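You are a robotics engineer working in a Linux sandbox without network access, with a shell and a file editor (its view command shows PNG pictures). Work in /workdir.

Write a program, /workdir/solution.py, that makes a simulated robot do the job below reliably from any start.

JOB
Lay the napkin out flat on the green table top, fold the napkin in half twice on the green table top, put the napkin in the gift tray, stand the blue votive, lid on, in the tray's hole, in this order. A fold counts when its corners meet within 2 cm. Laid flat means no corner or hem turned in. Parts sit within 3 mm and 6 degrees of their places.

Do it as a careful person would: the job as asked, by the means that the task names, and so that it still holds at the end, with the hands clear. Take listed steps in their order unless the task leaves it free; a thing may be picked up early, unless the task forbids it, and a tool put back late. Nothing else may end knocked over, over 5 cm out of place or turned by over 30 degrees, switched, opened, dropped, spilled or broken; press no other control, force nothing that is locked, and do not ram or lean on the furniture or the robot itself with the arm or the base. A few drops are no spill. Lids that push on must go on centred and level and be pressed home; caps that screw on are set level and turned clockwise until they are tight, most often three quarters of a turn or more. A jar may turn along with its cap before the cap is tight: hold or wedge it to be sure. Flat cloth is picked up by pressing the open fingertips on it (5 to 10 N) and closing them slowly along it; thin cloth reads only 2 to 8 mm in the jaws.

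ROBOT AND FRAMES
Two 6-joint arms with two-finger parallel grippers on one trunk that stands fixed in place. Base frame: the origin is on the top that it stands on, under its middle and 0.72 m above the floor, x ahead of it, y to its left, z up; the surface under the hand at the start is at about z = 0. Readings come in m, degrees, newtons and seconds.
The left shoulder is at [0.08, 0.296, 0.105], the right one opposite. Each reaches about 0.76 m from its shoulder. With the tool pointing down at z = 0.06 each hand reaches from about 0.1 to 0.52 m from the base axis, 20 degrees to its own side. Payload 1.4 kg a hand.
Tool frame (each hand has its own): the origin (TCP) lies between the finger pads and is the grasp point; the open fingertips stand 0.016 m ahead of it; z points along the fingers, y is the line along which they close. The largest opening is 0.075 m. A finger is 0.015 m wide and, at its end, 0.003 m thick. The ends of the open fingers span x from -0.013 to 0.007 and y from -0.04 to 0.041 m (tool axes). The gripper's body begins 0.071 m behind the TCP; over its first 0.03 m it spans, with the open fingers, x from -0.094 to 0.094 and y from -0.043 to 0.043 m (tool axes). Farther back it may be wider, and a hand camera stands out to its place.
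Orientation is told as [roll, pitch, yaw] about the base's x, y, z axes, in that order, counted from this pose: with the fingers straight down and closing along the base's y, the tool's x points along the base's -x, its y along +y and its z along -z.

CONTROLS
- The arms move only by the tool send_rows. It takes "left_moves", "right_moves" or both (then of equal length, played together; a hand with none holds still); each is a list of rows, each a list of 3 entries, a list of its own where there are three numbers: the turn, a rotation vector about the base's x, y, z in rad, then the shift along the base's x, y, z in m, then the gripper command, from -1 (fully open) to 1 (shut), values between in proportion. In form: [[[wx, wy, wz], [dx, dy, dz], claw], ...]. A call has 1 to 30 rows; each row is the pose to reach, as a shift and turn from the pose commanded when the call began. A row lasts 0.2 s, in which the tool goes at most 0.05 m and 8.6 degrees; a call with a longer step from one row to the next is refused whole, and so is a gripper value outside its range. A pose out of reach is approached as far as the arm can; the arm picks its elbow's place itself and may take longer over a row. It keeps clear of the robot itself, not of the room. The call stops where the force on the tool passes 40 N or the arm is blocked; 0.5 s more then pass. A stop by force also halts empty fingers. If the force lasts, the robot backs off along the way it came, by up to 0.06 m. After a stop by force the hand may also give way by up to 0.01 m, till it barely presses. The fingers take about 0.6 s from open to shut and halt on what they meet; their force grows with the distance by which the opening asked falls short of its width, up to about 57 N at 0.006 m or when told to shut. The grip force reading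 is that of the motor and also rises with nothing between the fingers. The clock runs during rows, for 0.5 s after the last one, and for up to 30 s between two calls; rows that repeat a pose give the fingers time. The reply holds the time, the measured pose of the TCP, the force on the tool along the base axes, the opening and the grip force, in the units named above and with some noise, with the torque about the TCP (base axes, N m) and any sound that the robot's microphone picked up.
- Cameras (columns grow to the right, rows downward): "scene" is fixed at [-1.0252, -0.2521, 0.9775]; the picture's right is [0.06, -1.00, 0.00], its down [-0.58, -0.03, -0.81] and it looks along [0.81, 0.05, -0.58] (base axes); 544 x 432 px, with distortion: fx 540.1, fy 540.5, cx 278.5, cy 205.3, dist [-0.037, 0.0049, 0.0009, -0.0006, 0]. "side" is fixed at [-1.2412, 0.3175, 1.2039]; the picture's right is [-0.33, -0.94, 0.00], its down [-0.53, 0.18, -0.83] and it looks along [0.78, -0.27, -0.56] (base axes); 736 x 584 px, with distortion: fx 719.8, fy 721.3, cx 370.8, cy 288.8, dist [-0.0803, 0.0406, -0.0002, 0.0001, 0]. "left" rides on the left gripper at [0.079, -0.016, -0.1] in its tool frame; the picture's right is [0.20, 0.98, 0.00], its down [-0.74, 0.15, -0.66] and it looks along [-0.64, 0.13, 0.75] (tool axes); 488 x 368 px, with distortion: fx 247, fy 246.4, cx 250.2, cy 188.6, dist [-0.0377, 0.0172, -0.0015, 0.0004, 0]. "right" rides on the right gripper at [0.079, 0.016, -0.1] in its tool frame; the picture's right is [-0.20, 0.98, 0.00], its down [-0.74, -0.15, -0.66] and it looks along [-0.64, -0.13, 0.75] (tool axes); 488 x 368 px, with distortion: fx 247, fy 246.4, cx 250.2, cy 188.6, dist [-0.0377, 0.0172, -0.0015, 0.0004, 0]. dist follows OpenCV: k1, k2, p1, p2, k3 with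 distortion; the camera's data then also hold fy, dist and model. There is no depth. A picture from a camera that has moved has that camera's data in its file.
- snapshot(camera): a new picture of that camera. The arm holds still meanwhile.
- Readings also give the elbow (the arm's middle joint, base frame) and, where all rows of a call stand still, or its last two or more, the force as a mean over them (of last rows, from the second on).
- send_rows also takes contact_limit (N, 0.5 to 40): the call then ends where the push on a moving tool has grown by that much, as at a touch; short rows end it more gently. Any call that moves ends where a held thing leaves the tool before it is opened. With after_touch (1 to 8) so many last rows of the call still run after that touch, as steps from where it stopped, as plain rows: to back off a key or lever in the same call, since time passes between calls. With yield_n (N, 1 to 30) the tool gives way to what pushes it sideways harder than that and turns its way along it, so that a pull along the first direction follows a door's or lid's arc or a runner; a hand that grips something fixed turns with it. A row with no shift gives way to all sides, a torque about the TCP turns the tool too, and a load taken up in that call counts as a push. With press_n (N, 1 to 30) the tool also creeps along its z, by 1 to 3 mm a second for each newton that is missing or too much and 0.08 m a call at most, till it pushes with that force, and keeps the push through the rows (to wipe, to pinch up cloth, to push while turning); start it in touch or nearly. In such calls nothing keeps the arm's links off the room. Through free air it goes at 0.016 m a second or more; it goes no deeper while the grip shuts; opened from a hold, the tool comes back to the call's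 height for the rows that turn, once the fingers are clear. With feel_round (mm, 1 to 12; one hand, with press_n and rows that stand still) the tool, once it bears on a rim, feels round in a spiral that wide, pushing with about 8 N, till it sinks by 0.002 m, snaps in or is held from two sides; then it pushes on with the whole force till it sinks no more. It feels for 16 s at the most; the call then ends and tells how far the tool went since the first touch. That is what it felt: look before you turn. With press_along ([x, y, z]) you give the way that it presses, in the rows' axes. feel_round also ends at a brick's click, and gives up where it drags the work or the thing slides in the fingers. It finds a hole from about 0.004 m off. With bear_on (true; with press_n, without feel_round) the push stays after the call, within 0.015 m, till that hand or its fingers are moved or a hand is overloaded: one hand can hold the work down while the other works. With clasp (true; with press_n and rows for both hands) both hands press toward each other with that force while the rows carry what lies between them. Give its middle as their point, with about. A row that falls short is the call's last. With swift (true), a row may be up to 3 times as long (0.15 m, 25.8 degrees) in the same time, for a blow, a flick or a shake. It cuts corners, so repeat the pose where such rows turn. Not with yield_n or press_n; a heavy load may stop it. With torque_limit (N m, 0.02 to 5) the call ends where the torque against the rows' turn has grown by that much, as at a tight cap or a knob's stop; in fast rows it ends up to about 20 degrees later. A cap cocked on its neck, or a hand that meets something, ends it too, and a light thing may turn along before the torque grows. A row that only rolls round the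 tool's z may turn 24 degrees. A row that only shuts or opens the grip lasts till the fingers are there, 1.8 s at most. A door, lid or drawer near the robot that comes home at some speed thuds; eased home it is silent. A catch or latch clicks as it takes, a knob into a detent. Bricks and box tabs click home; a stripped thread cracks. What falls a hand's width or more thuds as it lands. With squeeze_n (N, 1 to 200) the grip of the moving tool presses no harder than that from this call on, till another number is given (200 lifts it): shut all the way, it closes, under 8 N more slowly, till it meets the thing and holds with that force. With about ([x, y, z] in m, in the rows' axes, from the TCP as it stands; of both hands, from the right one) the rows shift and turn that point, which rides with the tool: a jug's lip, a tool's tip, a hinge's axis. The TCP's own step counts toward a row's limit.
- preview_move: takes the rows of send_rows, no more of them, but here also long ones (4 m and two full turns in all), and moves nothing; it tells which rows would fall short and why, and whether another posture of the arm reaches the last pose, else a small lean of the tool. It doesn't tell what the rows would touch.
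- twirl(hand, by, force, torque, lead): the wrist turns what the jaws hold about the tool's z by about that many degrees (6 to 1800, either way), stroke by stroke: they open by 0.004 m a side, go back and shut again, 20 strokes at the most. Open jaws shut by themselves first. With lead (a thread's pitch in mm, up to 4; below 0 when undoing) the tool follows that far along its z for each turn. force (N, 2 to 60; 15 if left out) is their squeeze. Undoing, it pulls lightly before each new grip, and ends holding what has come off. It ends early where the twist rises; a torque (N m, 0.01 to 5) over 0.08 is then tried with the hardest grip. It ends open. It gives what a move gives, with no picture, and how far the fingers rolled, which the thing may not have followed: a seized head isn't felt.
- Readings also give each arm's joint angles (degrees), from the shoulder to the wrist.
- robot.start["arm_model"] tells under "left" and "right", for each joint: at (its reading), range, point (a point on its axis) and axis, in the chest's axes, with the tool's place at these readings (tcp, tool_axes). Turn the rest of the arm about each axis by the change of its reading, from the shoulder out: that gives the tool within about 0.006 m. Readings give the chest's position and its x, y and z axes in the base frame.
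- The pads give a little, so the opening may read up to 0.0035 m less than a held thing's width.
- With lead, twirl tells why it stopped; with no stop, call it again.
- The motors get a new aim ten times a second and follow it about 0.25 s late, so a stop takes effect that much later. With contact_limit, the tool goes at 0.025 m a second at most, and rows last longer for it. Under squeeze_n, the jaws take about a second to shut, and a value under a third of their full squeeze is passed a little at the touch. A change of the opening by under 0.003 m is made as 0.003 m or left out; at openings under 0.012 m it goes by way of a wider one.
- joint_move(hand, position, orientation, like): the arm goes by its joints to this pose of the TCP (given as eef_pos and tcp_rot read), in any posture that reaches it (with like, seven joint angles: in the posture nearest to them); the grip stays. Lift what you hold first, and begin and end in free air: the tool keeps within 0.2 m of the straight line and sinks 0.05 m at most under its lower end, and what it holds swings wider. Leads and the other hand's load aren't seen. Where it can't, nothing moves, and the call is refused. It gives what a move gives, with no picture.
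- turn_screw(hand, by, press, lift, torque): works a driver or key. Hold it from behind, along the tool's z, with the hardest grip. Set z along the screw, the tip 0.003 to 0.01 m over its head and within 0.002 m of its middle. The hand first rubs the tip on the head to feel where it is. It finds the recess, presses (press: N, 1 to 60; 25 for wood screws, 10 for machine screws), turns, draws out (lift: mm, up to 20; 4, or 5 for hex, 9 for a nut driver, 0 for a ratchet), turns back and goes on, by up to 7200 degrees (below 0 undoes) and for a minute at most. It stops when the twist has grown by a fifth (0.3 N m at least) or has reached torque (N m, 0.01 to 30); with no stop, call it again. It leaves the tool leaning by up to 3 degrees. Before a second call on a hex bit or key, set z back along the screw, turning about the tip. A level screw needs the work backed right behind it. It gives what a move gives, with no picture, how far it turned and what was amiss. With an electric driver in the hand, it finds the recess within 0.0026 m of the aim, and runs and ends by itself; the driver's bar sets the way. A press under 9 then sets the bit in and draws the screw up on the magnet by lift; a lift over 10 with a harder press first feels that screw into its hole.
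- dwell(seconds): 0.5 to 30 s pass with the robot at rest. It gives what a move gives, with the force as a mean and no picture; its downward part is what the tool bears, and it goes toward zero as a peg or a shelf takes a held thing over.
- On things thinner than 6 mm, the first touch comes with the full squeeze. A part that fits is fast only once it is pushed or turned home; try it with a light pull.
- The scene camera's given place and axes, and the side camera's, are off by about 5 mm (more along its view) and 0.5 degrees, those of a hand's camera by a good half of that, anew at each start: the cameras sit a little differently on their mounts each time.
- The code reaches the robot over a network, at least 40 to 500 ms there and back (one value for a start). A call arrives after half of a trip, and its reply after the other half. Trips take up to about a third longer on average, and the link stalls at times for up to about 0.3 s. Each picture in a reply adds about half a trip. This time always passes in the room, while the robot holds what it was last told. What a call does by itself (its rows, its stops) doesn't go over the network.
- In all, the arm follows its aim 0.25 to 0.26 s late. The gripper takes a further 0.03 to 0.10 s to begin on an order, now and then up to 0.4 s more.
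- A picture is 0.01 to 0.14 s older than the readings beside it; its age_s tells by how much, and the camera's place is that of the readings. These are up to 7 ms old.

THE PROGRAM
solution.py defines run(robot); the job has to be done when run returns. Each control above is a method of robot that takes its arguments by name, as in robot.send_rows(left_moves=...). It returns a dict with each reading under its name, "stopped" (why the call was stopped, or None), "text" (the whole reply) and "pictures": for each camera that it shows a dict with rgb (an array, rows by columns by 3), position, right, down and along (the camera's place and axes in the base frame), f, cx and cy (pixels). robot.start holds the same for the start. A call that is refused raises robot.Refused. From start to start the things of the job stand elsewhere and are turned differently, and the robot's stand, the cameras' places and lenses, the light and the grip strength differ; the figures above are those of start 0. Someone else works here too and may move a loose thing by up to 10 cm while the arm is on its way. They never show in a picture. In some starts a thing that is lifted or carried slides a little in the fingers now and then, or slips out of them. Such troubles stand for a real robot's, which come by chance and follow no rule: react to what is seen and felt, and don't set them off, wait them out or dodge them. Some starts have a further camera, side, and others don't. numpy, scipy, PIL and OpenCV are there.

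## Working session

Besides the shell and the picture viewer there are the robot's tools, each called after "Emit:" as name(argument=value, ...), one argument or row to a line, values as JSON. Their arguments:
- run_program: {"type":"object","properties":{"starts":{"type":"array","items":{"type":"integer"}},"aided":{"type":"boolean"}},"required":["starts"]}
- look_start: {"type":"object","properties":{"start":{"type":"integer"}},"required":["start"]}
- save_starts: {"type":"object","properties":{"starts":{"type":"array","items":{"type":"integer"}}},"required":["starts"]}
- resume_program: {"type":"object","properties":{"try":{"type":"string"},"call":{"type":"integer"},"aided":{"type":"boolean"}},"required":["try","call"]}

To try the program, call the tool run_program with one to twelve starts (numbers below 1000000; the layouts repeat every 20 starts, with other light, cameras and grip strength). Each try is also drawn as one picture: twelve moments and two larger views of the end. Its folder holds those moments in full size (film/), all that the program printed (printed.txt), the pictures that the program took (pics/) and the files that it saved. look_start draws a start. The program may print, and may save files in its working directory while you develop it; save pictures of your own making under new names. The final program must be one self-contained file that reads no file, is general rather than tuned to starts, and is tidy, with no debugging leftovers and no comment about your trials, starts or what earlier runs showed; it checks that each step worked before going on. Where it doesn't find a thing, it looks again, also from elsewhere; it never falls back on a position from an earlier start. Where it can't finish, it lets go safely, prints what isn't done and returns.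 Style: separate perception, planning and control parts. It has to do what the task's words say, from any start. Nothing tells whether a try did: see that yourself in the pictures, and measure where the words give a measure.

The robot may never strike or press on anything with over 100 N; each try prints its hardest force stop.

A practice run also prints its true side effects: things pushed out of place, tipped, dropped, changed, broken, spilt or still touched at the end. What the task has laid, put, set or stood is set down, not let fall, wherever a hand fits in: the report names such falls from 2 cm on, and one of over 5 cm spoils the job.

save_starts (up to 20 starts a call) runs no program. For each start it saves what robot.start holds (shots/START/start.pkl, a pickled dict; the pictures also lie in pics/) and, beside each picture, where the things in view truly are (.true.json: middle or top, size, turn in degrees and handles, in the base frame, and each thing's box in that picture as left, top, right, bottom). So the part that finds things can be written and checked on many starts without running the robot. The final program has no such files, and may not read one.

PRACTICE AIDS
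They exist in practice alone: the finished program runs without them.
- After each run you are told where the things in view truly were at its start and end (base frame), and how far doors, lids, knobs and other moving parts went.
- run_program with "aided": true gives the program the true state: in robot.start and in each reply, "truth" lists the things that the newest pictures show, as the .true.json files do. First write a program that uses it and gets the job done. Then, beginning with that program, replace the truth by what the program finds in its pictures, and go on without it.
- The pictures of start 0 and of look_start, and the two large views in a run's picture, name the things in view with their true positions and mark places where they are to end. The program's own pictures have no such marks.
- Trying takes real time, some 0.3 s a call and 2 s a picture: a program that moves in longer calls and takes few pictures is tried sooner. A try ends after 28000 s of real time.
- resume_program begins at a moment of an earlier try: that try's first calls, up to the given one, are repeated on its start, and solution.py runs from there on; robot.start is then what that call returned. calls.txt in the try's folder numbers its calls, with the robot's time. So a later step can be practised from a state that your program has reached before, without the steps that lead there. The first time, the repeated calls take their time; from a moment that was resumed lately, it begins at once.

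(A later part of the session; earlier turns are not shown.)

Emit:
run_program(
  starts=[160,161,162,163,164,165,166,167,168,169,170,171],
  aided=true,
)

```text
start 160: the program ran to its end; ended at 444 s after 187 calls; force stops 0; side effects: none; picture: runs/093_start160/film.png
truly, at the start (base frame, m): napkin middle [0.152, -0.068, 0.019], its own corners [[0.138, 0.032, 0.001], [0.22, -0.03, 0.001], [0.109, -0.098, 0.022], [0.199, -0.034, 0.025]], 21% lying open; green table top top [0.198, -0.32, 0.0], turned 90.0 degrees; gift tray top [0.21, -0.707, 0.005], turned 90.0 degrees; votive candle middle [0.038, -0.537, 0.027], turned 33.0 degrees; votive lid middle [0.008, -0.628, 0.015], turned 96.0 degrees; gift tray middle [0.21, -0.67, 0.014], turned -90.0 degrees; door lever middle [0.472, 0.561, 0.301], turned to -0.0 degrees (shut 0.0, open 40.0)
truly, at the end (base frame, m): napkin middle [0.235, -0.69, 0.01], its own corners [[0.298, -0.633, 0.022], [0.309, -0.631, 0.042], [0.306, -0.616, 0.033], [0.302, -0.627, 0.026]], 26% lying open; green table top top [0.198, -0.32, 0.0], turned 90.0 degrees; gift tray top [0.21, -0.707, 0.005], turned 90.0 degrees; votive candle middle [0.038, -0.537, 0.027], turned 33.0 degrees; votive lid middle [0.008, -0.628, 0.015], turned 96.0 degrees; door lever middle [0.472, 0.561, 0.301], turned to -0.0 degrees (shut 0.0, open 40.0); gift tray middle [0.21, -0.67, 0.014], turned -90.0 degrees
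truly, parts that move: door lever turns from 0 (shut) to 40 (open) degrees: -0 at the start, -0 to -0 on the way, -0 at the end
310 s, done: lay the napkin out flat
343 s, done: fold it in half
392 s, done: fold it in half again

start 161: the program ran to its end; ended at 497 s after 192 calls; force stops 0; side effects: none; picture: runs/093_start161/film.png
truly, at the start (base frame, m): napkin middle [0.144, -0.031, 0.021], its own corners [[0.123, 0.062, 0.001], [0.207, 0.008, 0.002], [0.047, -0.11, 0.001], [0.143, 0.007, 0.045]], 20% lying open; gift tray top [0.21, -0.707, 0.005], turned 90.0 degrees; votive candle middle [0.014, -0.458, 0.027], turned -133.0 degrees; votive lid middle [0.032, -0.668, 0.015], turned 144.0 degrees; gift tray middle [0.21, -0.67, 0.014], turned -90.0 degrees; door lever middle [0.472, 0.561, 0.301], turned to -0.0 degrees (shut 0.0, open 40.0)
truly, at the end (base frame, m): napkin middle [0.243, -0.003, 0.003], its own corners [[0.386, -0.161, 0.007], [0.091, -0.153, 0.006], [0.091, 0.158, 0.004], [0.391, 0.124, 0.002]], 91% lying open; gift tray top [0.21, -0.707, 0.005], turned 90.0 degrees; votive candle middle [0.014, -0.458, 0.027], turned -133.0 degrees; votive lid middle [0.032, -0.668, 0.015], turned 144.0 degrees
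truly, parts that move: door lever turns from 0 (shut) to 40 (open) degrees: -0 at the start, -0 to -0 on the way, -0 at the end

start 162: the program ran to its end; ended at 415 s after 184 calls; force stops 0; side effects: none; picture: runs/093_start162/film.png
truly, at the start (base frame, m): napkin middle [0.128, -0.011, 0.017], its own corners [[0.082, 0.069, 0.001], [0.177, 0.042, 0.006], [0.096, -0.086, 0.018], [0.124, 0.049, 0.047]], 21% lying open; green table top top [0.198, -0.32, 0.0], turned 90.0 degrees; gift tray top [0.21, -0.707, 0.005], turned 90.0 degrees; votive candle middle [0.02, -0.573, 0.027], turned -45.0 degrees; votive lid middle [0.023, -0.671, 0.015], turned -4.0 degrees; gift tray middle [0.21, -0.67, 0.014], turned -90.0 degrees; door lever middle [0.472, 0.561, 0.301], turned to -0.0 degrees (shut 0.0, open 40.0)
truly, at the end (base frame, m): napkin middle [0.275, 0.013, 0.006], its own corners [[0.309, -0.196, 0.002], [0.118, -0.018, 0.01], [0.273, 0.129, 0.011], [0.218, 0.076, 0.028]], 45% lying open; green table top top [0.198, -0.32, 0.0], turned 90.0 degrees; gift tray top [0.21, -0.707, 0.005], turned 90.0 degrees; votive candle middle [0.02, -0.573, 0.027], turned -45.0 degrees; votive lid middle [0.023, -0.671, 0.015], turned -4.0 degrees
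truly, parts that move: door lever turns from 0 (shut) to 40 (open) degrees: -0 at the start, -0 to -0 on the way, -0 at the end

start 163: the program ran to its end; ended at 501 s after 223 calls; force stops 0; side effects: none; picture: runs/093_start163/film.png
truly, at the start (base frame, m): napkin middle [0.196, -0.052, 0.017], its own corners [[0.194, 0.058, 0.001], [0.266, -0.012, 0.001], [0.155, -0.088, 0.021], [0.281, -0.066, 0.001]], 24% lying open; gift tray top [0.21, -0.707, 0.005], turned 90.0 degrees; votive candle middle [0.023, -0.599, 0.027], turned -101.0 degrees; votive lid middle [0.05, -0.79, 0.015], turned -76.0 degrees; gift tray middle [0.21, -0.67, 0.014], turned -90.0 degrees; door lever middle [0.472, 0.561, 0.301], turned to -0.0 degrees (shut 0.0, open 40.0)
truly, at the end (base frame, m): napkin middle [0.2, -0.04, 0.004], its own corners [[0.274, 0.029, 0.016], [0.273, 0.021, 0.008], [0.28, 0.035, 0.011], [0.271, 0.03, 0.014]], 26% lying open; gift tray top [0.21, -0.707, 0.005], turned 90.0 degrees; votive candle middle [0.023, -0.599, 0.027], turned -101.0 degrees; votive lid middle [0.05, -0.79, 0.015], turned -76.0 degrees
truly, parts that move: door lever turns from 0 (shut) to 40 (open) degrees: -0 at the start, -0 to -0 on the way, -0 at the end
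433 s, done: lay the napkin out flat
462 s, done: fold it in half
501 s, done: fold it in half again

start 164: the program ran to its end; ended at 434 s after 188 calls; force stops 0; side effects: none; picture: runs/093_start164/film.png
truly, at the start (base frame, m): napkin middle [0.128, -0.039, 0.018], its own corners [[0.075, 0.053, 0.001], [0.171, 0.023, 0.004], [0.099, -0.104, 0.029], [0.119, 0.004, 0.044]], 22% lying open; green table top top [0.199, -0.32, 0.0], turned 90.0 degrees; gift tray top [0.21, -0.707, 0.005], turned 90.0 degrees; votive candle middle [0.012, -0.444, 0.027], turned 179.0 degrees; votive lid middle [0.015, -0.761, 0.015], turned 158.0 degrees; gift tray middle [0.21, -0.67, 0.014], turned -90.0 degrees; door lever middle [0.472, 0.561, 0.301], turned to -0.0 degrees (shut 0.0, open 40.0)
truly, at the end (base frame, m): napkin middle [0.208, -0.062, 0.006], its own corners [[0.076, 0.054, 0.002], [0.145, -0.177, 0.01], [0.351, -0.171, 0.001], [0.336, 0.061, 0.001]], 72% lying open; green table top top [0.199, -0.32, 0.0], turned 90.0 degrees; gift tray top [0.21, -0.707, 0.005], turned 90.0 degrees; votive candle middle [0.012, -0.444, 0.027], turned 179.0 degrees; votive lid middle [0.015, -0.761, 0.015], turned 158.0 degrees
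truly, parts that move: door lever turns from 0 (shut) to 40 (open) degrees: -0 at the start, -0 to -0 on the way, -0 at the end

start 165: the program ran to its end; ended at 460 s after 179 calls; force stops 0; side effects: none; picture: runs/093_start165/film.png
truly, at the start (base frame, m): napkin middle [0.185, -0.069, 0.019], its own corners [[0.143, 0.013, 0.001], [0.228, -0.009, 0.01], [0.179, -0.124, 0.02], [0.195, -0.022, 0.042]], 21% lying open; gift tray top [0.21, -0.707, 0.005], turned 90.0 degrees; votive candle middle [0.012, -0.487, 0.027], turned -153.0 degrees; votive lid middle [0.031, -0.639, 0.015], turned 115.0 degrees; gift tray middle [0.21, -0.67, 0.014], turned -90.0 degrees; door lever middle [0.472, 0.561, 0.301], turned to -0.0 degrees (shut 0.0, open 40.0)
truly, at the end (base frame, m): napkin middle [0.226, -0.699, 0.009], its own corners [[0.309, -0.644, 0.022], [0.291, -0.651, 0.013], [0.306, -0.626, 0.016], [0.309, -0.642, 0.02]], 26% lying open; green table top top [0.198, -0.32, 0.0], turned 90.0 degrees; gift tray top [0.21, -0.707, 0.005], turned 90.0 degrees; votive candle middle [0.012, -0.487, 0.027], turned -153.0 degrees; votive lid middle [0.031, -0.639, 0.015], turned 115.0 degrees; gift tray middle [0.21, -0.67, 0.014], turned -90.0 degrees; door lever middle [0.472, 0.561, 0.301], turned to -0.0 degrees (shut 0.0, open 40.0)
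truly, parts that move: door lever turns from 0 (shut) to 40 (open) degrees: -0 at the start, -0 to -0 on the way, -0 at the end; left window handle turns from 0 (shut) to 90 (open) degrees: 0 at the start, 0 to 0 on the way, 0 at the end
326 s, done: lay the napkin out flat
360 s, done: fold it in half
406 s, done: fold it in half again

start 166: the program ran to its end; ended at 204 s after 95 calls; force stops 0; side effects: none; picture: runs/093_start166/film.png
truly, at the start (base frame, m): napkin middle [0.142, -0.024, 0.018], its own corners [[0.116, 0.065, 0.001], [0.2, 0.022, 0.005], [0.154, -0.085, 0.029], [0.155, 0.017, 0.035]], 23% lying open; green table top top [0.199, -0.32, 0.0], turned 90.0 degrees; gift tray top [0.21, -0.707, 0.005], turned 90.0 degrees; votive candle middle [0.027, -0.549, 0.027], turned 21.0 degrees; votive lid middle [0.014, -0.653, 0.015], turned 82.0 degrees; gift tray middle [0.21, -0.67, 0.014], turned -90.0 degrees; door lever middle [0.472, 0.561, 0.301], turned to -0.0 degrees (shut 0.0, open 40.0)
truly, at the end (base frame, m): napkin middle [0.236, -0.697, 0.012], its own corners [[0.294, -0.641, 0.013], [0.302, -0.632, 0.013], [0.308, -0.626, 0.036], [0.292, -0.652, 0.044]], 24% lying open; green table top top [0.199, -0.32, 0.0], turned 90.0 degrees; gift tray top [0.21, -0.707, 0.005], turned 90.0 degrees; votive candle middle [0.027, -0.549, 0.027], turned 21.0 degrees; votive lid middle [0.014, -0.653, 0.015], turned 82.0 degrees; gift tray middle [0.21, -0.67, 0.014], turned -90.0 degrees; door lever middle [0.472, 0.561, 0.301], turned to -0.0 degrees (shut 0.0, open 40.0)
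truly, parts that move: door lever turns from 0 (shut) to 40 (open) degrees: -0 at the start, -0 to -0 on the way, -0 at the end
80 s, done: lay the napkin out flat
108 s, done: fold it in half
157 s, done: fold it in half again

start 167: the program ran to its end; ended at 298 s after 133 calls; force stops 0; side effects: none; picture: runs/093_start167/film.png
truly, at the start (base frame, m): napkin middle [0.231, -0.043, 0.017], its own corners [[0.237, 0.052, 0.001], [0.303, -0.024, 0.004], [0.212, -0.098, 0.024], [0.261, -0.015, 0.035]], 23% lying open; green table top top [0.199, -0.32, 0.0], turned 90.0 degrees; gift tray top [0.21, -0.707, 0.005], turned 90.0 degrees; votive candle middle [0.05, -0.543, 0.027], turned -108.0 degrees; votive lid middle [0.012, -0.777, 0.015], turned -164.0 degrees; gift tray middle [0.21, -0.67, 0.014], turned -90.0 degrees; door lever middle [0.472, 0.561, 0.301], turned to -0.0 degrees (shut 0.0, open 40.0)
truly, at the end (base frame, m): napkin middle [0.189, -0.053, 0.004], its own corners [[0.272, 0.027, 0.003], [0.259, 0.028, 0.006], [0.252, 0.025, 0.002], [0.244, 0.027, 0.003]], 27% lying open; gift tray top [0.21, -0.707, 0.005], turned 90.0 degrees; votive candle middle [0.05, -0.543, 0.027], turned -108.0 degrees; votive lid middle [0.012, -0.777, 0.015], turned -164.0 degrees; gift tray middle [0.21, -0.67, 0.014], turned -90.0 degrees; left window handle middle [0.479, -0.515, 0.627], turned to 0.0 degrees (shut 0.0, open 90.0)
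truly, parts that move: door lever turns from 0 (shut) to 40 (open) degrees: -0 at the start, -0 to -0 on the way, -0 at the end; left window handle turns from 0 (shut) to 90 (open) degrees: 0 at the start, 0 to 0 on the way, 0 at the end
219 s, done: lay the napkin out flat
248 s, done: fold it in half
292 s, done: fold it in half again

start 168: the program ran to its end; ended at 422 s after 165 calls; force stops 0; side effects: none; picture: runs/093_start168/film.png
truly, at the start (base frame, m): napkin middle [0.181, -0.02, 0.016], its own corners [[0.17, 0.084, 0.001], [0.24, 0.013, 0.001], [0.066, -0.116, 0.001], [0.273, -0.006, 0.001]], 29% lying open; green table top top [0.198, -0.32, 0.0], turned 90.0 degrees; gift tray top [0.21, -0.707, 0.005], turned 90.0 degrees; votive candle middle [0.003, -0.554, 0.027], turned 156.0 degrees; votive lid middle [0.019, -0.657, 0.015], turned -164.0 degrees; gift tray middle [0.21, -0.67, 0.014], turned -90.0 degrees; door lever middle [0.472, 0.561, 0.301], turned to -0.0 degrees (shut 0.0, open 40.0)
truly, at the end (base frame, m): napkin middle [0.214, 0.034, 0.003], its own corners [[0.208, 0.158, 0.001], [0.197, -0.139, 0.006], [0.086, -0.094, 0.001], [0.133, 0.211, 0.001]], 60% lying open; green table top top [0.198, -0.32, 0.0], turned 90.0 degrees; gift tray top [0.21, -0.707, 0.005], turned 90.0 degrees; votive candle middle [0.003, -0.554, 0.027], turned 156.0 degrees; votive lid middle [0.019, -0.657, 0.015], turned -164.0 degrees
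truly, parts that move: door lever turns from 0 (shut) to 40 (open) degrees: -0 at the start, -0 to -0 on the way, -0 at the end

start 169: the program ran to its end; ended at 537 s after 239 calls; force stops 0; side effects: none; picture: runs/093_start169/film.png
truly, at the start (base frame, m): napkin middle [0.151, 0.006, 0.016], its own corners [[0.123, 0.09, 0.001], [0.212, 0.055, 0.011], [0.161, -0.067, 0.027], [0.189, 0.037, 0.009]], 23% lying open; green table top top [0.198, -0.32, 0.0], turned 90.0 degrees; gift tray top [0.21, -0.707, 0.005], turned 90.0 degrees; votive candle middle [0.017, -0.524, 0.027], turned -158.0 degrees; votive lid middle [0.022, -0.663, 0.015], turned 148.0 degrees; gift tray middle [0.21, -0.67, 0.014], turned -90.0 degrees; door lever middle [0.472, 0.561, 0.301], turned to -0.0 degrees (shut 0.0, open 40.0)
truly, at the end (base frame, m): napkin middle [0.196, -0.042, 0.005], its own corners [[0.276, 0.022, 0.001], [0.259, 0.023, 0.029], [0.258, 0.053, 0.01], [0.258, 0.033, 0.005]], 27% lying open; green table top top [0.198, -0.32, 0.0], turned 90.0 degrees; gift tray top [0.21, -0.707, 0.005], turned 90.0 degrees; votive candle middle [0.017, -0.524, 0.027], turned -158.0 degrees; votive lid middle [0.022, -0.663, 0.015], turned 148.0 degrees
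truly, parts that move: door lever turns from 0 (shut) to 40 (open) degrees: -0 at the start, -0 to -0 on the way, -0 at the end
459 s, done: lay the napkin out flat
487 s, done: fold it in half
537 s, done: fold it in half again

start 170: the program ran to its end; ended at 458 s after 202 calls; force stops 0; side effects: none; picture: runs/093_start170/film.png
truly, at the start (base frame, m): napkin middle [0.195, 0.004, 0.019], its own corners [[0.145, 0.088, 0.001], [0.235, 0.068, 0.005], [0.209, -0.069, 0.042], [0.214, 0.065, 0.035]], 23% lying open; green table top top [0.199, -0.32, 0.0], turned 90.0 degrees; gift tray top [0.21, -0.707, 0.005], turned 90.0 degrees; votive candle middle [0.0, -0.494, 0.027], turned -99.0 degrees; votive lid middle [0.037, -0.628, 0.015], turned 66.0 degrees; gift tray middle [0.21, -0.67, 0.014], turned -90.0 degrees; door lever middle [0.472, 0.561, 0.301], turned to -0.0 degrees (shut 0.0, open 40.0)
truly, at the end (base frame, m): napkin middle [0.236, -0.695, 0.011], its own corners [[0.308, -0.625, 0.034], [0.304, -0.636, 0.028], [0.3, -0.649, 0.025], [0.313, -0.638, 0.036]], 24% lying open; green table top top [0.199, -0.32, 0.0], turned 90.0 degrees; gift tray top [0.21, -0.707, 0.005], turned 90.0 degrees; votive candle middle [0.0, -0.494, 0.027], turned -99.0 degrees; votive lid middle [0.037, -0.628, 0.015], turned 66.0 degrees; door lever middle [0.472, 0.561, 0.301], turned to -0.0 degrees (shut 0.0, open 40.0); gift tray middle [0.21, -0.67, 0.014], turned -90.0 degrees
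truly, parts that move: door lever turns from 0 (shut) to 40 (open) degrees: -0 at the start, -0 to -0 on the way, -0 at the end
340 s, done: lay the napkin out flat
366 s, done: fold it in half
413 s, done: fold it in half again

start 171: the program ran to its end; ended at 258 s after 100 calls; force stops 0; side effects: none; picture: runs/093_start171/film.png
truly, at the start (base frame, m): napkin middle [0.217, -0.062, 0.018], its own corners [[0.178, 0.025, 0.001], [0.277, -0.023, 0.006], [0.212, -0.122, 0.036], [0.228, -0.022, 0.038]], 23% lying open; green table top top [0.198, -0.32, 0.0], turned 90.0 degrees; gift tray top [0.21, -0.707, 0.005], turned 90.0 degrees; votive candle middle [0.076, -0.477, 0.027], turned -94.0 degrees; votive lid middle [0.022, -0.683, 0.015], turned -132.0 degrees; gift tray middle [0.21, -0.67, 0.014], turned -90.0 degrees; door lever middle [0.472, 0.561, 0.301], turned to -0.0 degrees (shut 0.0, open 40.0)
truly, at the end (base frame, m): napkin middle [0.2, 0.01, 0.005], its own corners [[0.257, 0.156, 0.023], [0.257, 0.156, 0.002], [0.295, -0.119, 0.001], [0.295, -0.107, 0.001]], 45% lying open; green table top top [0.198, -0.32, 0.0], turned 90.0 degrees; gift tray top [0.21, -0.707, 0.005], turned 90.0 degrees; votive candle middle [0.076, -0.477, 0.027], turned -94.0 degrees; votive lid middle [0.022, -0.683, 0.015], turned -132.0 degrees
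truly, parts that move: door lever turns from 0 (shut) to 40 (open) degrees: -0 at the start, -0 to -0 on the way, -0 at the end
172 s, done: lay the napkin out flat
208 s, done: fold it in half
257 s, done: fold it in half again
```

```bash
cd /workdir; ls; wc -l src/*.py; cat /tmp/w/rounds.py; ls -d */093* 2>/dev/null | head -20
```

```text
data
lib
pics
runs
shots
solution.py
src
start0
view
    99 src/a_head.py
   254 src/b_kin.py
   210 src/c_motion.py
    82 src/d_camera.py
    46 src/e_viewplan.py
   107 src/f_colour.py
   123 src/g_calib.py
    58 src/h_eyes.py
   327 src/i_cloth.py
   181 src/i_things.py
   139 src/j_grip.py
   265 src/k_flatplan.py
   120 src/k_foldplan.py
    40 src/k_partplan.py
   206 src/m_hands.py
   144 src/n_parts.py
   217 src/p_job.py
  2618 total
import sys,re,glob,numpy as np,itertools
def resid(Q):
    S=.308;best=None
    sq=np.array([[0,0],[S,0],[S,S],[0,S]])
    out=[]
    for flip in(1,-1):
        A=sq*[1,flip]
        for drop in range(4):
            i=[k for k in range(4) if k!=drop];a=A[i]-A[i].mean(0);b=Q[i,:2]-Q[i,:2].mean(0)
            th=np.angle(np.sum((b[:,0]+1j*b[:,1])*np.conj(a[:,0]+1j*a[:,1])));R=np.array([[np.cos(th),-np.sin(th)],[np.sin(th),np.cos(th)]])
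            F=(A-A[i].mean(0))@R.T+Q[i,:2].mean(0);r=np.linalg.norm(F-Q[:,:2],axis=1);out.append((r[i].sum(),r))
    return min(out,key=lambda o:o[0])[1]
for d in sorted(glob.glob('/workdir/runs/0[78]*')):
    if not re.search(sys.argv[1],d):continue
    try:t=open(d+'/log.txt').read().split('DONE 1')[0]
    except:continue
    o=[]
    for l in t.split('\n'):
        w=l.split()
        if l.startswith('SURVEY'):m=re.search(r'\] (\d\.\d+)',l);a=float(m[1]) if m else 0
        elif l.startswith('    true'):
            Q=np.array(eval(re.search(r'\[\[.*?\]\]',l)[0]))/1000
            o.append('%.2f'%a if a<.88 else '[%.2f %s]'%(a,' '.join('%d%s'%(1000*r,'^' if z>.0085 else '') for r,z in zip(resid(Q),Q[:,2]))))
        elif l.startswith('SPREAD'):o.append(w[1]+('+' if 'trail 1' in l else '-')+'%.0f'%float((re.search(r'cost ([\d.]+)',l) or [0,0])[1]))
        elif l.startswith(' spread FAIL'):o.append('X')
    print(d[-12:].replace('_start',':'),' '.join(o[1:]))
runs/093_start160
runs/093_start161
runs/093_start162
runs/093_start163
runs/093_start164
runs/093_start165
runs/093_start166
runs/093_start167
runs/093_start168
runs/093_start169
runs/093_start170
runs/093_start171
```

```bash
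cd /workdir; cat src/p_job.py
```

```text
class Job:
    """The steps of the job, each checked by looking. `to_do` lists what is not done yet."""

    ROUNDS, TRIES = 24, 4

    def __init__(self, motion, eyes):
        self.motion, self.eyes = motion, eyes
        self.hands, self.parts = Hands(motion, eyes), Parts(motion, eyes)
        self.tray = self.votive = self.lid = None
        self.rounds_left = self.ROUNDS
        self.steps_done = 0

    STEPS = ("lay the napkin out flat", "fold it in half", "fold it in half again", "put it in the tray",
             "put the lid on the votive", "stand the votive in the tray's hole")

    def do(self):
        napkin = self.survey_anew()
        while napkin:
            napkin = self.fold_into_tray(self.lay_out(napkin))
        self.put_lid_on()
        self.stand_votive()

    def done(self, count):
        self.steps_done = count
        print(f"{self.motion.reply['clock']:.0f} s, done: {self.STEPS[count - 1]}")

    def clear_hands(self):
        """Lowers whatever is still held till it bears on something, lets go and takes the hands away."""
        motion = self.motion
        shut = [h for h in HANDS if motion.opening[h] == 0]
        if shut:
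            motion.go({h: Move(at_height(motion.aim(h)[0], 0.01)) for h in shut}, contact_limit=8, slack=0.06)
            motion.go({h: Move(opening=FULL_OPENING) for h in shut}, least_rows=3)
        for hand in HANDS:
            self.hands.park(hand)

    def survey(self, region):
        """Looks at the napkin, which is expected in that region, until its whole outline has been seen."""
        middle = region[:, 1].mean()
        napkin = ClothMap([0.2, middle], (0.26, 0.38), self.eyes.open_table)
        targets = {h: region[SIGN[h] * (region[:, 1] - middle) > -0.03] for h in HANDS}
        for count in range(4):
            for view in self.eyes.look(targets):
                napkin.add(view)
            rim = napkin.unseen_rim()
            if napkin.area < 0.004:
                targets = {h: disc_points([0.2, middle + SIGN[h] * (0.1 + 0.08 * count)], 0.22) for h in HANDS}
            elif len(rim) < 60:
                break
            else:
                targets = {self.parts.nearest_hand(np.median(rim, axis=0)): rim[::len(rim) // 24]}
        if napkin.area < 0.004:
            raise Unfinished("the napkin was not found")
        return napkin

    def survey_anew(self):
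        """Looks at the napkin where the scene camera sees it, or else between the arms."""
        points = self.parts.see("scene").napkin_points(0.02)
        return self.survey(disc_points(np.median(points, axis=0) if len(points) > 60 else [0.2, 0.0], 0.17))

    def spread_out(self, napkin, tried, end=None):
        """One round of spreading, by the napkin's end in the direction `end` if that is given.
        Returns the napkin as it then lies, and the holds that are not worth trying next."""
        self.steps_done, self.rounds_left = 0, self.rounds_left - 1
        if self.rounds_left < 0:
            raise Unfinished("the napkin would not come right")
        arms = self.motion.arms
        streak = end and best_streak(napkin, arms, tried, [end])
        spread = None if streak else best_spread(napkin, arms, tried)
        if spread and any(spread.gathers):
            for gather in filter(None, spread.gathers):
                self.hands.gather(gather, napkin)
                napkin = None
            napkin = self.survey(disc_points([0.2, 0.0], 0.2))
            spread = spread.after_gathers(napkin, arms)
        streak = None if spread else streak or best_streak(napkin, arms, tried)
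        if not spread and not streak:
            raise Unfinished("the napkin is out of reach")
        if spread and self.hands.spread(spread, napkin):
            napkin = self.survey(spread.region())
            if spread.lay.turned:
                return self.smooth(napkin, [f for f in napkin.near_end().flaws() if f.vertex[0] < napkin.points[:, 0].min() + 0.05]), []
            return napkin, [*filter(spread.repeats, tried), spread.lay.places(min(spread.widest, SIDE))]
        if streak and self.hands.streak(*streak, napkin):
            return self.survey(disc_points([0.22, 0.0], 0.2)), []
        return self.survey_anew(), tried + [[hold.point for hold in spread.holds] if spread else [streak[1].place]]

    def smooth(self, napkin, flaws):
        """Wipes the flawed corners; returns the napkin as it then lies."""
        wipes = [wipe for wipe in (Wipe(flaw, self.motion.arms) for flaw in flaws[:2] if flaw.depth < 0.035) if wipe.hand]
        for wipe in wipes:
            self.hands.wipe(wipe, napkin)
        return self.survey(napkin.region()) if wipes else napkin

    def lay_out(self, napkin):
        tried = []
        while not napkin.lies_neat(0):
            napkin, tried = self.spread_out(napkin, tried)
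            if napkin.nearly_flat:
                napkin = self.smooth(napkin, napkin.flaws())
        self.done(1)
        return napkin

    def fold_into_tray(self, napkin):
        """Folds the flat napkin twice and puts it in the tray. A step is tried again while the napkin lies as before it.
        If one goes wrong, the napkin is opened again and returned as it then lies."""
        for folds, plan in enumerate((first_fold, second_fold)):
            for count in range(self.TRIES):
                fold = plan(napkin, 0.006 * count)
                napkin = self.survey(fold.region()) if self.hands.fold(fold, napkin) else self.survey_anew()
                if not napkin.lies_neat(folds):
                    break
            if not napkin.lies_neat(folds + 1):
                return self.open_up(napkin)
            self.done(folds + 2)
        for _ in range(self.TRIES):
            if self.put_in_tray(napkin):
                return self.done(4)
            napkin = self.survey_anew()
            if not napkin.lies_neat(2):
                break
        return self.open_up(napkin)

    def open_up(self, napkin):
        """Takes a badly folded napkin by the corners of its top layer, which the folds leave on its far side, to the left."""
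        if napkin.area < 0.36 * SIDE ** 2:
            return self.spread_out(napkin, [], end=np.pi / 4)[0]
        return self.spread_out(napkin, [napkin.quadrangle()[::3]] * 3)[0]

    def find_tray(self):
        self.tray, view = self.parts.search("tray", lambda view: view.tray(), 0.15, self.tray)
        return view

    def see_tray(self, view):
        self.tray = view.tray(self.tray) or view.tray() or self.tray
        return self.tray

    def tray_unless_moved(self, before):
        """The tray where the hand's camera saw it, unless the scene camera shows it elsewhere than `before`."""
        view = self.parts.see("scene")
        now = before and (view.tray(before) or view.tray())
        if now and np.linalg.norm(now.place - before.place) > 0.02:
            self.tray = Pose(self.tray.place + at_height(now.place - before.place, 0.0), now.axes)
        return self.tray

    def put_in_tray(self, napkin):
        """Returns whether the napkin is then seen in the tray."""
        self.find_tray()
        from_afar = self.parts.see("scene").tray(self.tray)
        self.hands.park("left")
        delivery = Delivery(self.motion.arms["right"], napkin.quadrangle())
        self.hands.deliver("right", delivery, napkin, self.tray, lambda: self.tray_unless_moved(from_afar))
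        return self.find_tray().holds_napkin(self.tray)

    def move_part(self, shape, pose, fin_yaw, target, clear, hover, force, home):
        """Takes the lid or the votive and seats it at the place that `target` tells, from a picture or from memory.
        Returns whether it has been let go there."""
        parts, hand = self.parts, self.parts.nearest_hand(pose.place)
        cost, q = part_grip(self.motion.arms[hand], shape, pose, fin_yaw)
        held = parts.take(hand, shape, pose, q) if np.isfinite(cost) else None
        if held is None:
            return False
        for _ in range(3):
            if parts.carry(hand, shape, held, target(None), clear):
                held, place = parts.lower(hand, shape, held, target, [hover, hover])
                if place is not None and parts.seat(hand, held, place, force, home):
                    parts.let_go(hand, shape)
                    return True
            if not parts.holds(hand, shape):
                break
        parts.set_back(hand, shape, held, pose.place)
        return False

    def lid_seat(self, view):
        found = view and (view.round_thing_near(VOTIVE, self.votive) or view.round_thing(VOTIVE))
        self.votive = found or self.votive
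        return self.votive.place + UP * LID_SEAT if found or not view else None

    def hole_floor(self, view):
        hole = view and view.hole(self.see_tray(view))
        return (hole.place if hole else self.tray.at(HOLE_MIDDLE)) + UP * (TRAY_FLOOR - HOLE_MIDDLE[2])

    def put_lid_on(self):
        parts = self.parts
        for _ in range(self.TRIES):
            self.votive = parts.search("votive", lambda view: view.round_thing(VOTIVE), 0.03, self.votive)[0]
            self.lid, view = parts.search("lid", lambda view: view.round_thing(LID), 0.03, self.lid)
            if self.move_part(LID, self.lid, view.fin_yaw(self.lid), self.lid_seat, 0.088, 0.02, 10, -0.002):
                shut = parts.see(parts.nearest_hand(self.votive.place)).round_thing_near(SHUT_VOTIVE, self.votive)
                if shut:
                    self.votive = shut
                    return self.done(5)
        raise Unfinished("the lid would not go on")

    def stand_votive(self):
        parts = self.parts
        for _ in range(self.TRIES):
            self.find_tray()
            self.votive = parts.search("votive", lambda view: view.round_thing(SHUT_VOTIVE), 0.03, self.votive)[0]
            if self.move_part(SHUT_VOTIVE, self.votive, None, self.hole_floor, 0.058, 0.036, 6, 0.005):
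                view = parts.see(parts.nearest_hand(self.tray.place))
                place = self.hole_floor(None)
                standing = view.round_thing_near(SHUT_VOTIVE, Pose(place))
                if standing and np.linalg.norm(standing.place - place) < 0.01:
                    return self.done(6)
        raise Unfinished("the votive would not go into the hole")


def run(robot):
    motion = Motion(robot, robot.start["arm_model"])
    job = Job(motion, Eyes(motion, robot.start))
    try:
        job.do()
    except (Unfinished, robot.Refused) as trouble:
        print(f"Giving up: {trouble}. Not done: {'; '.join(job.STEPS[job.steps_done:])}.")
    finally:
        job.clear_hands()
```

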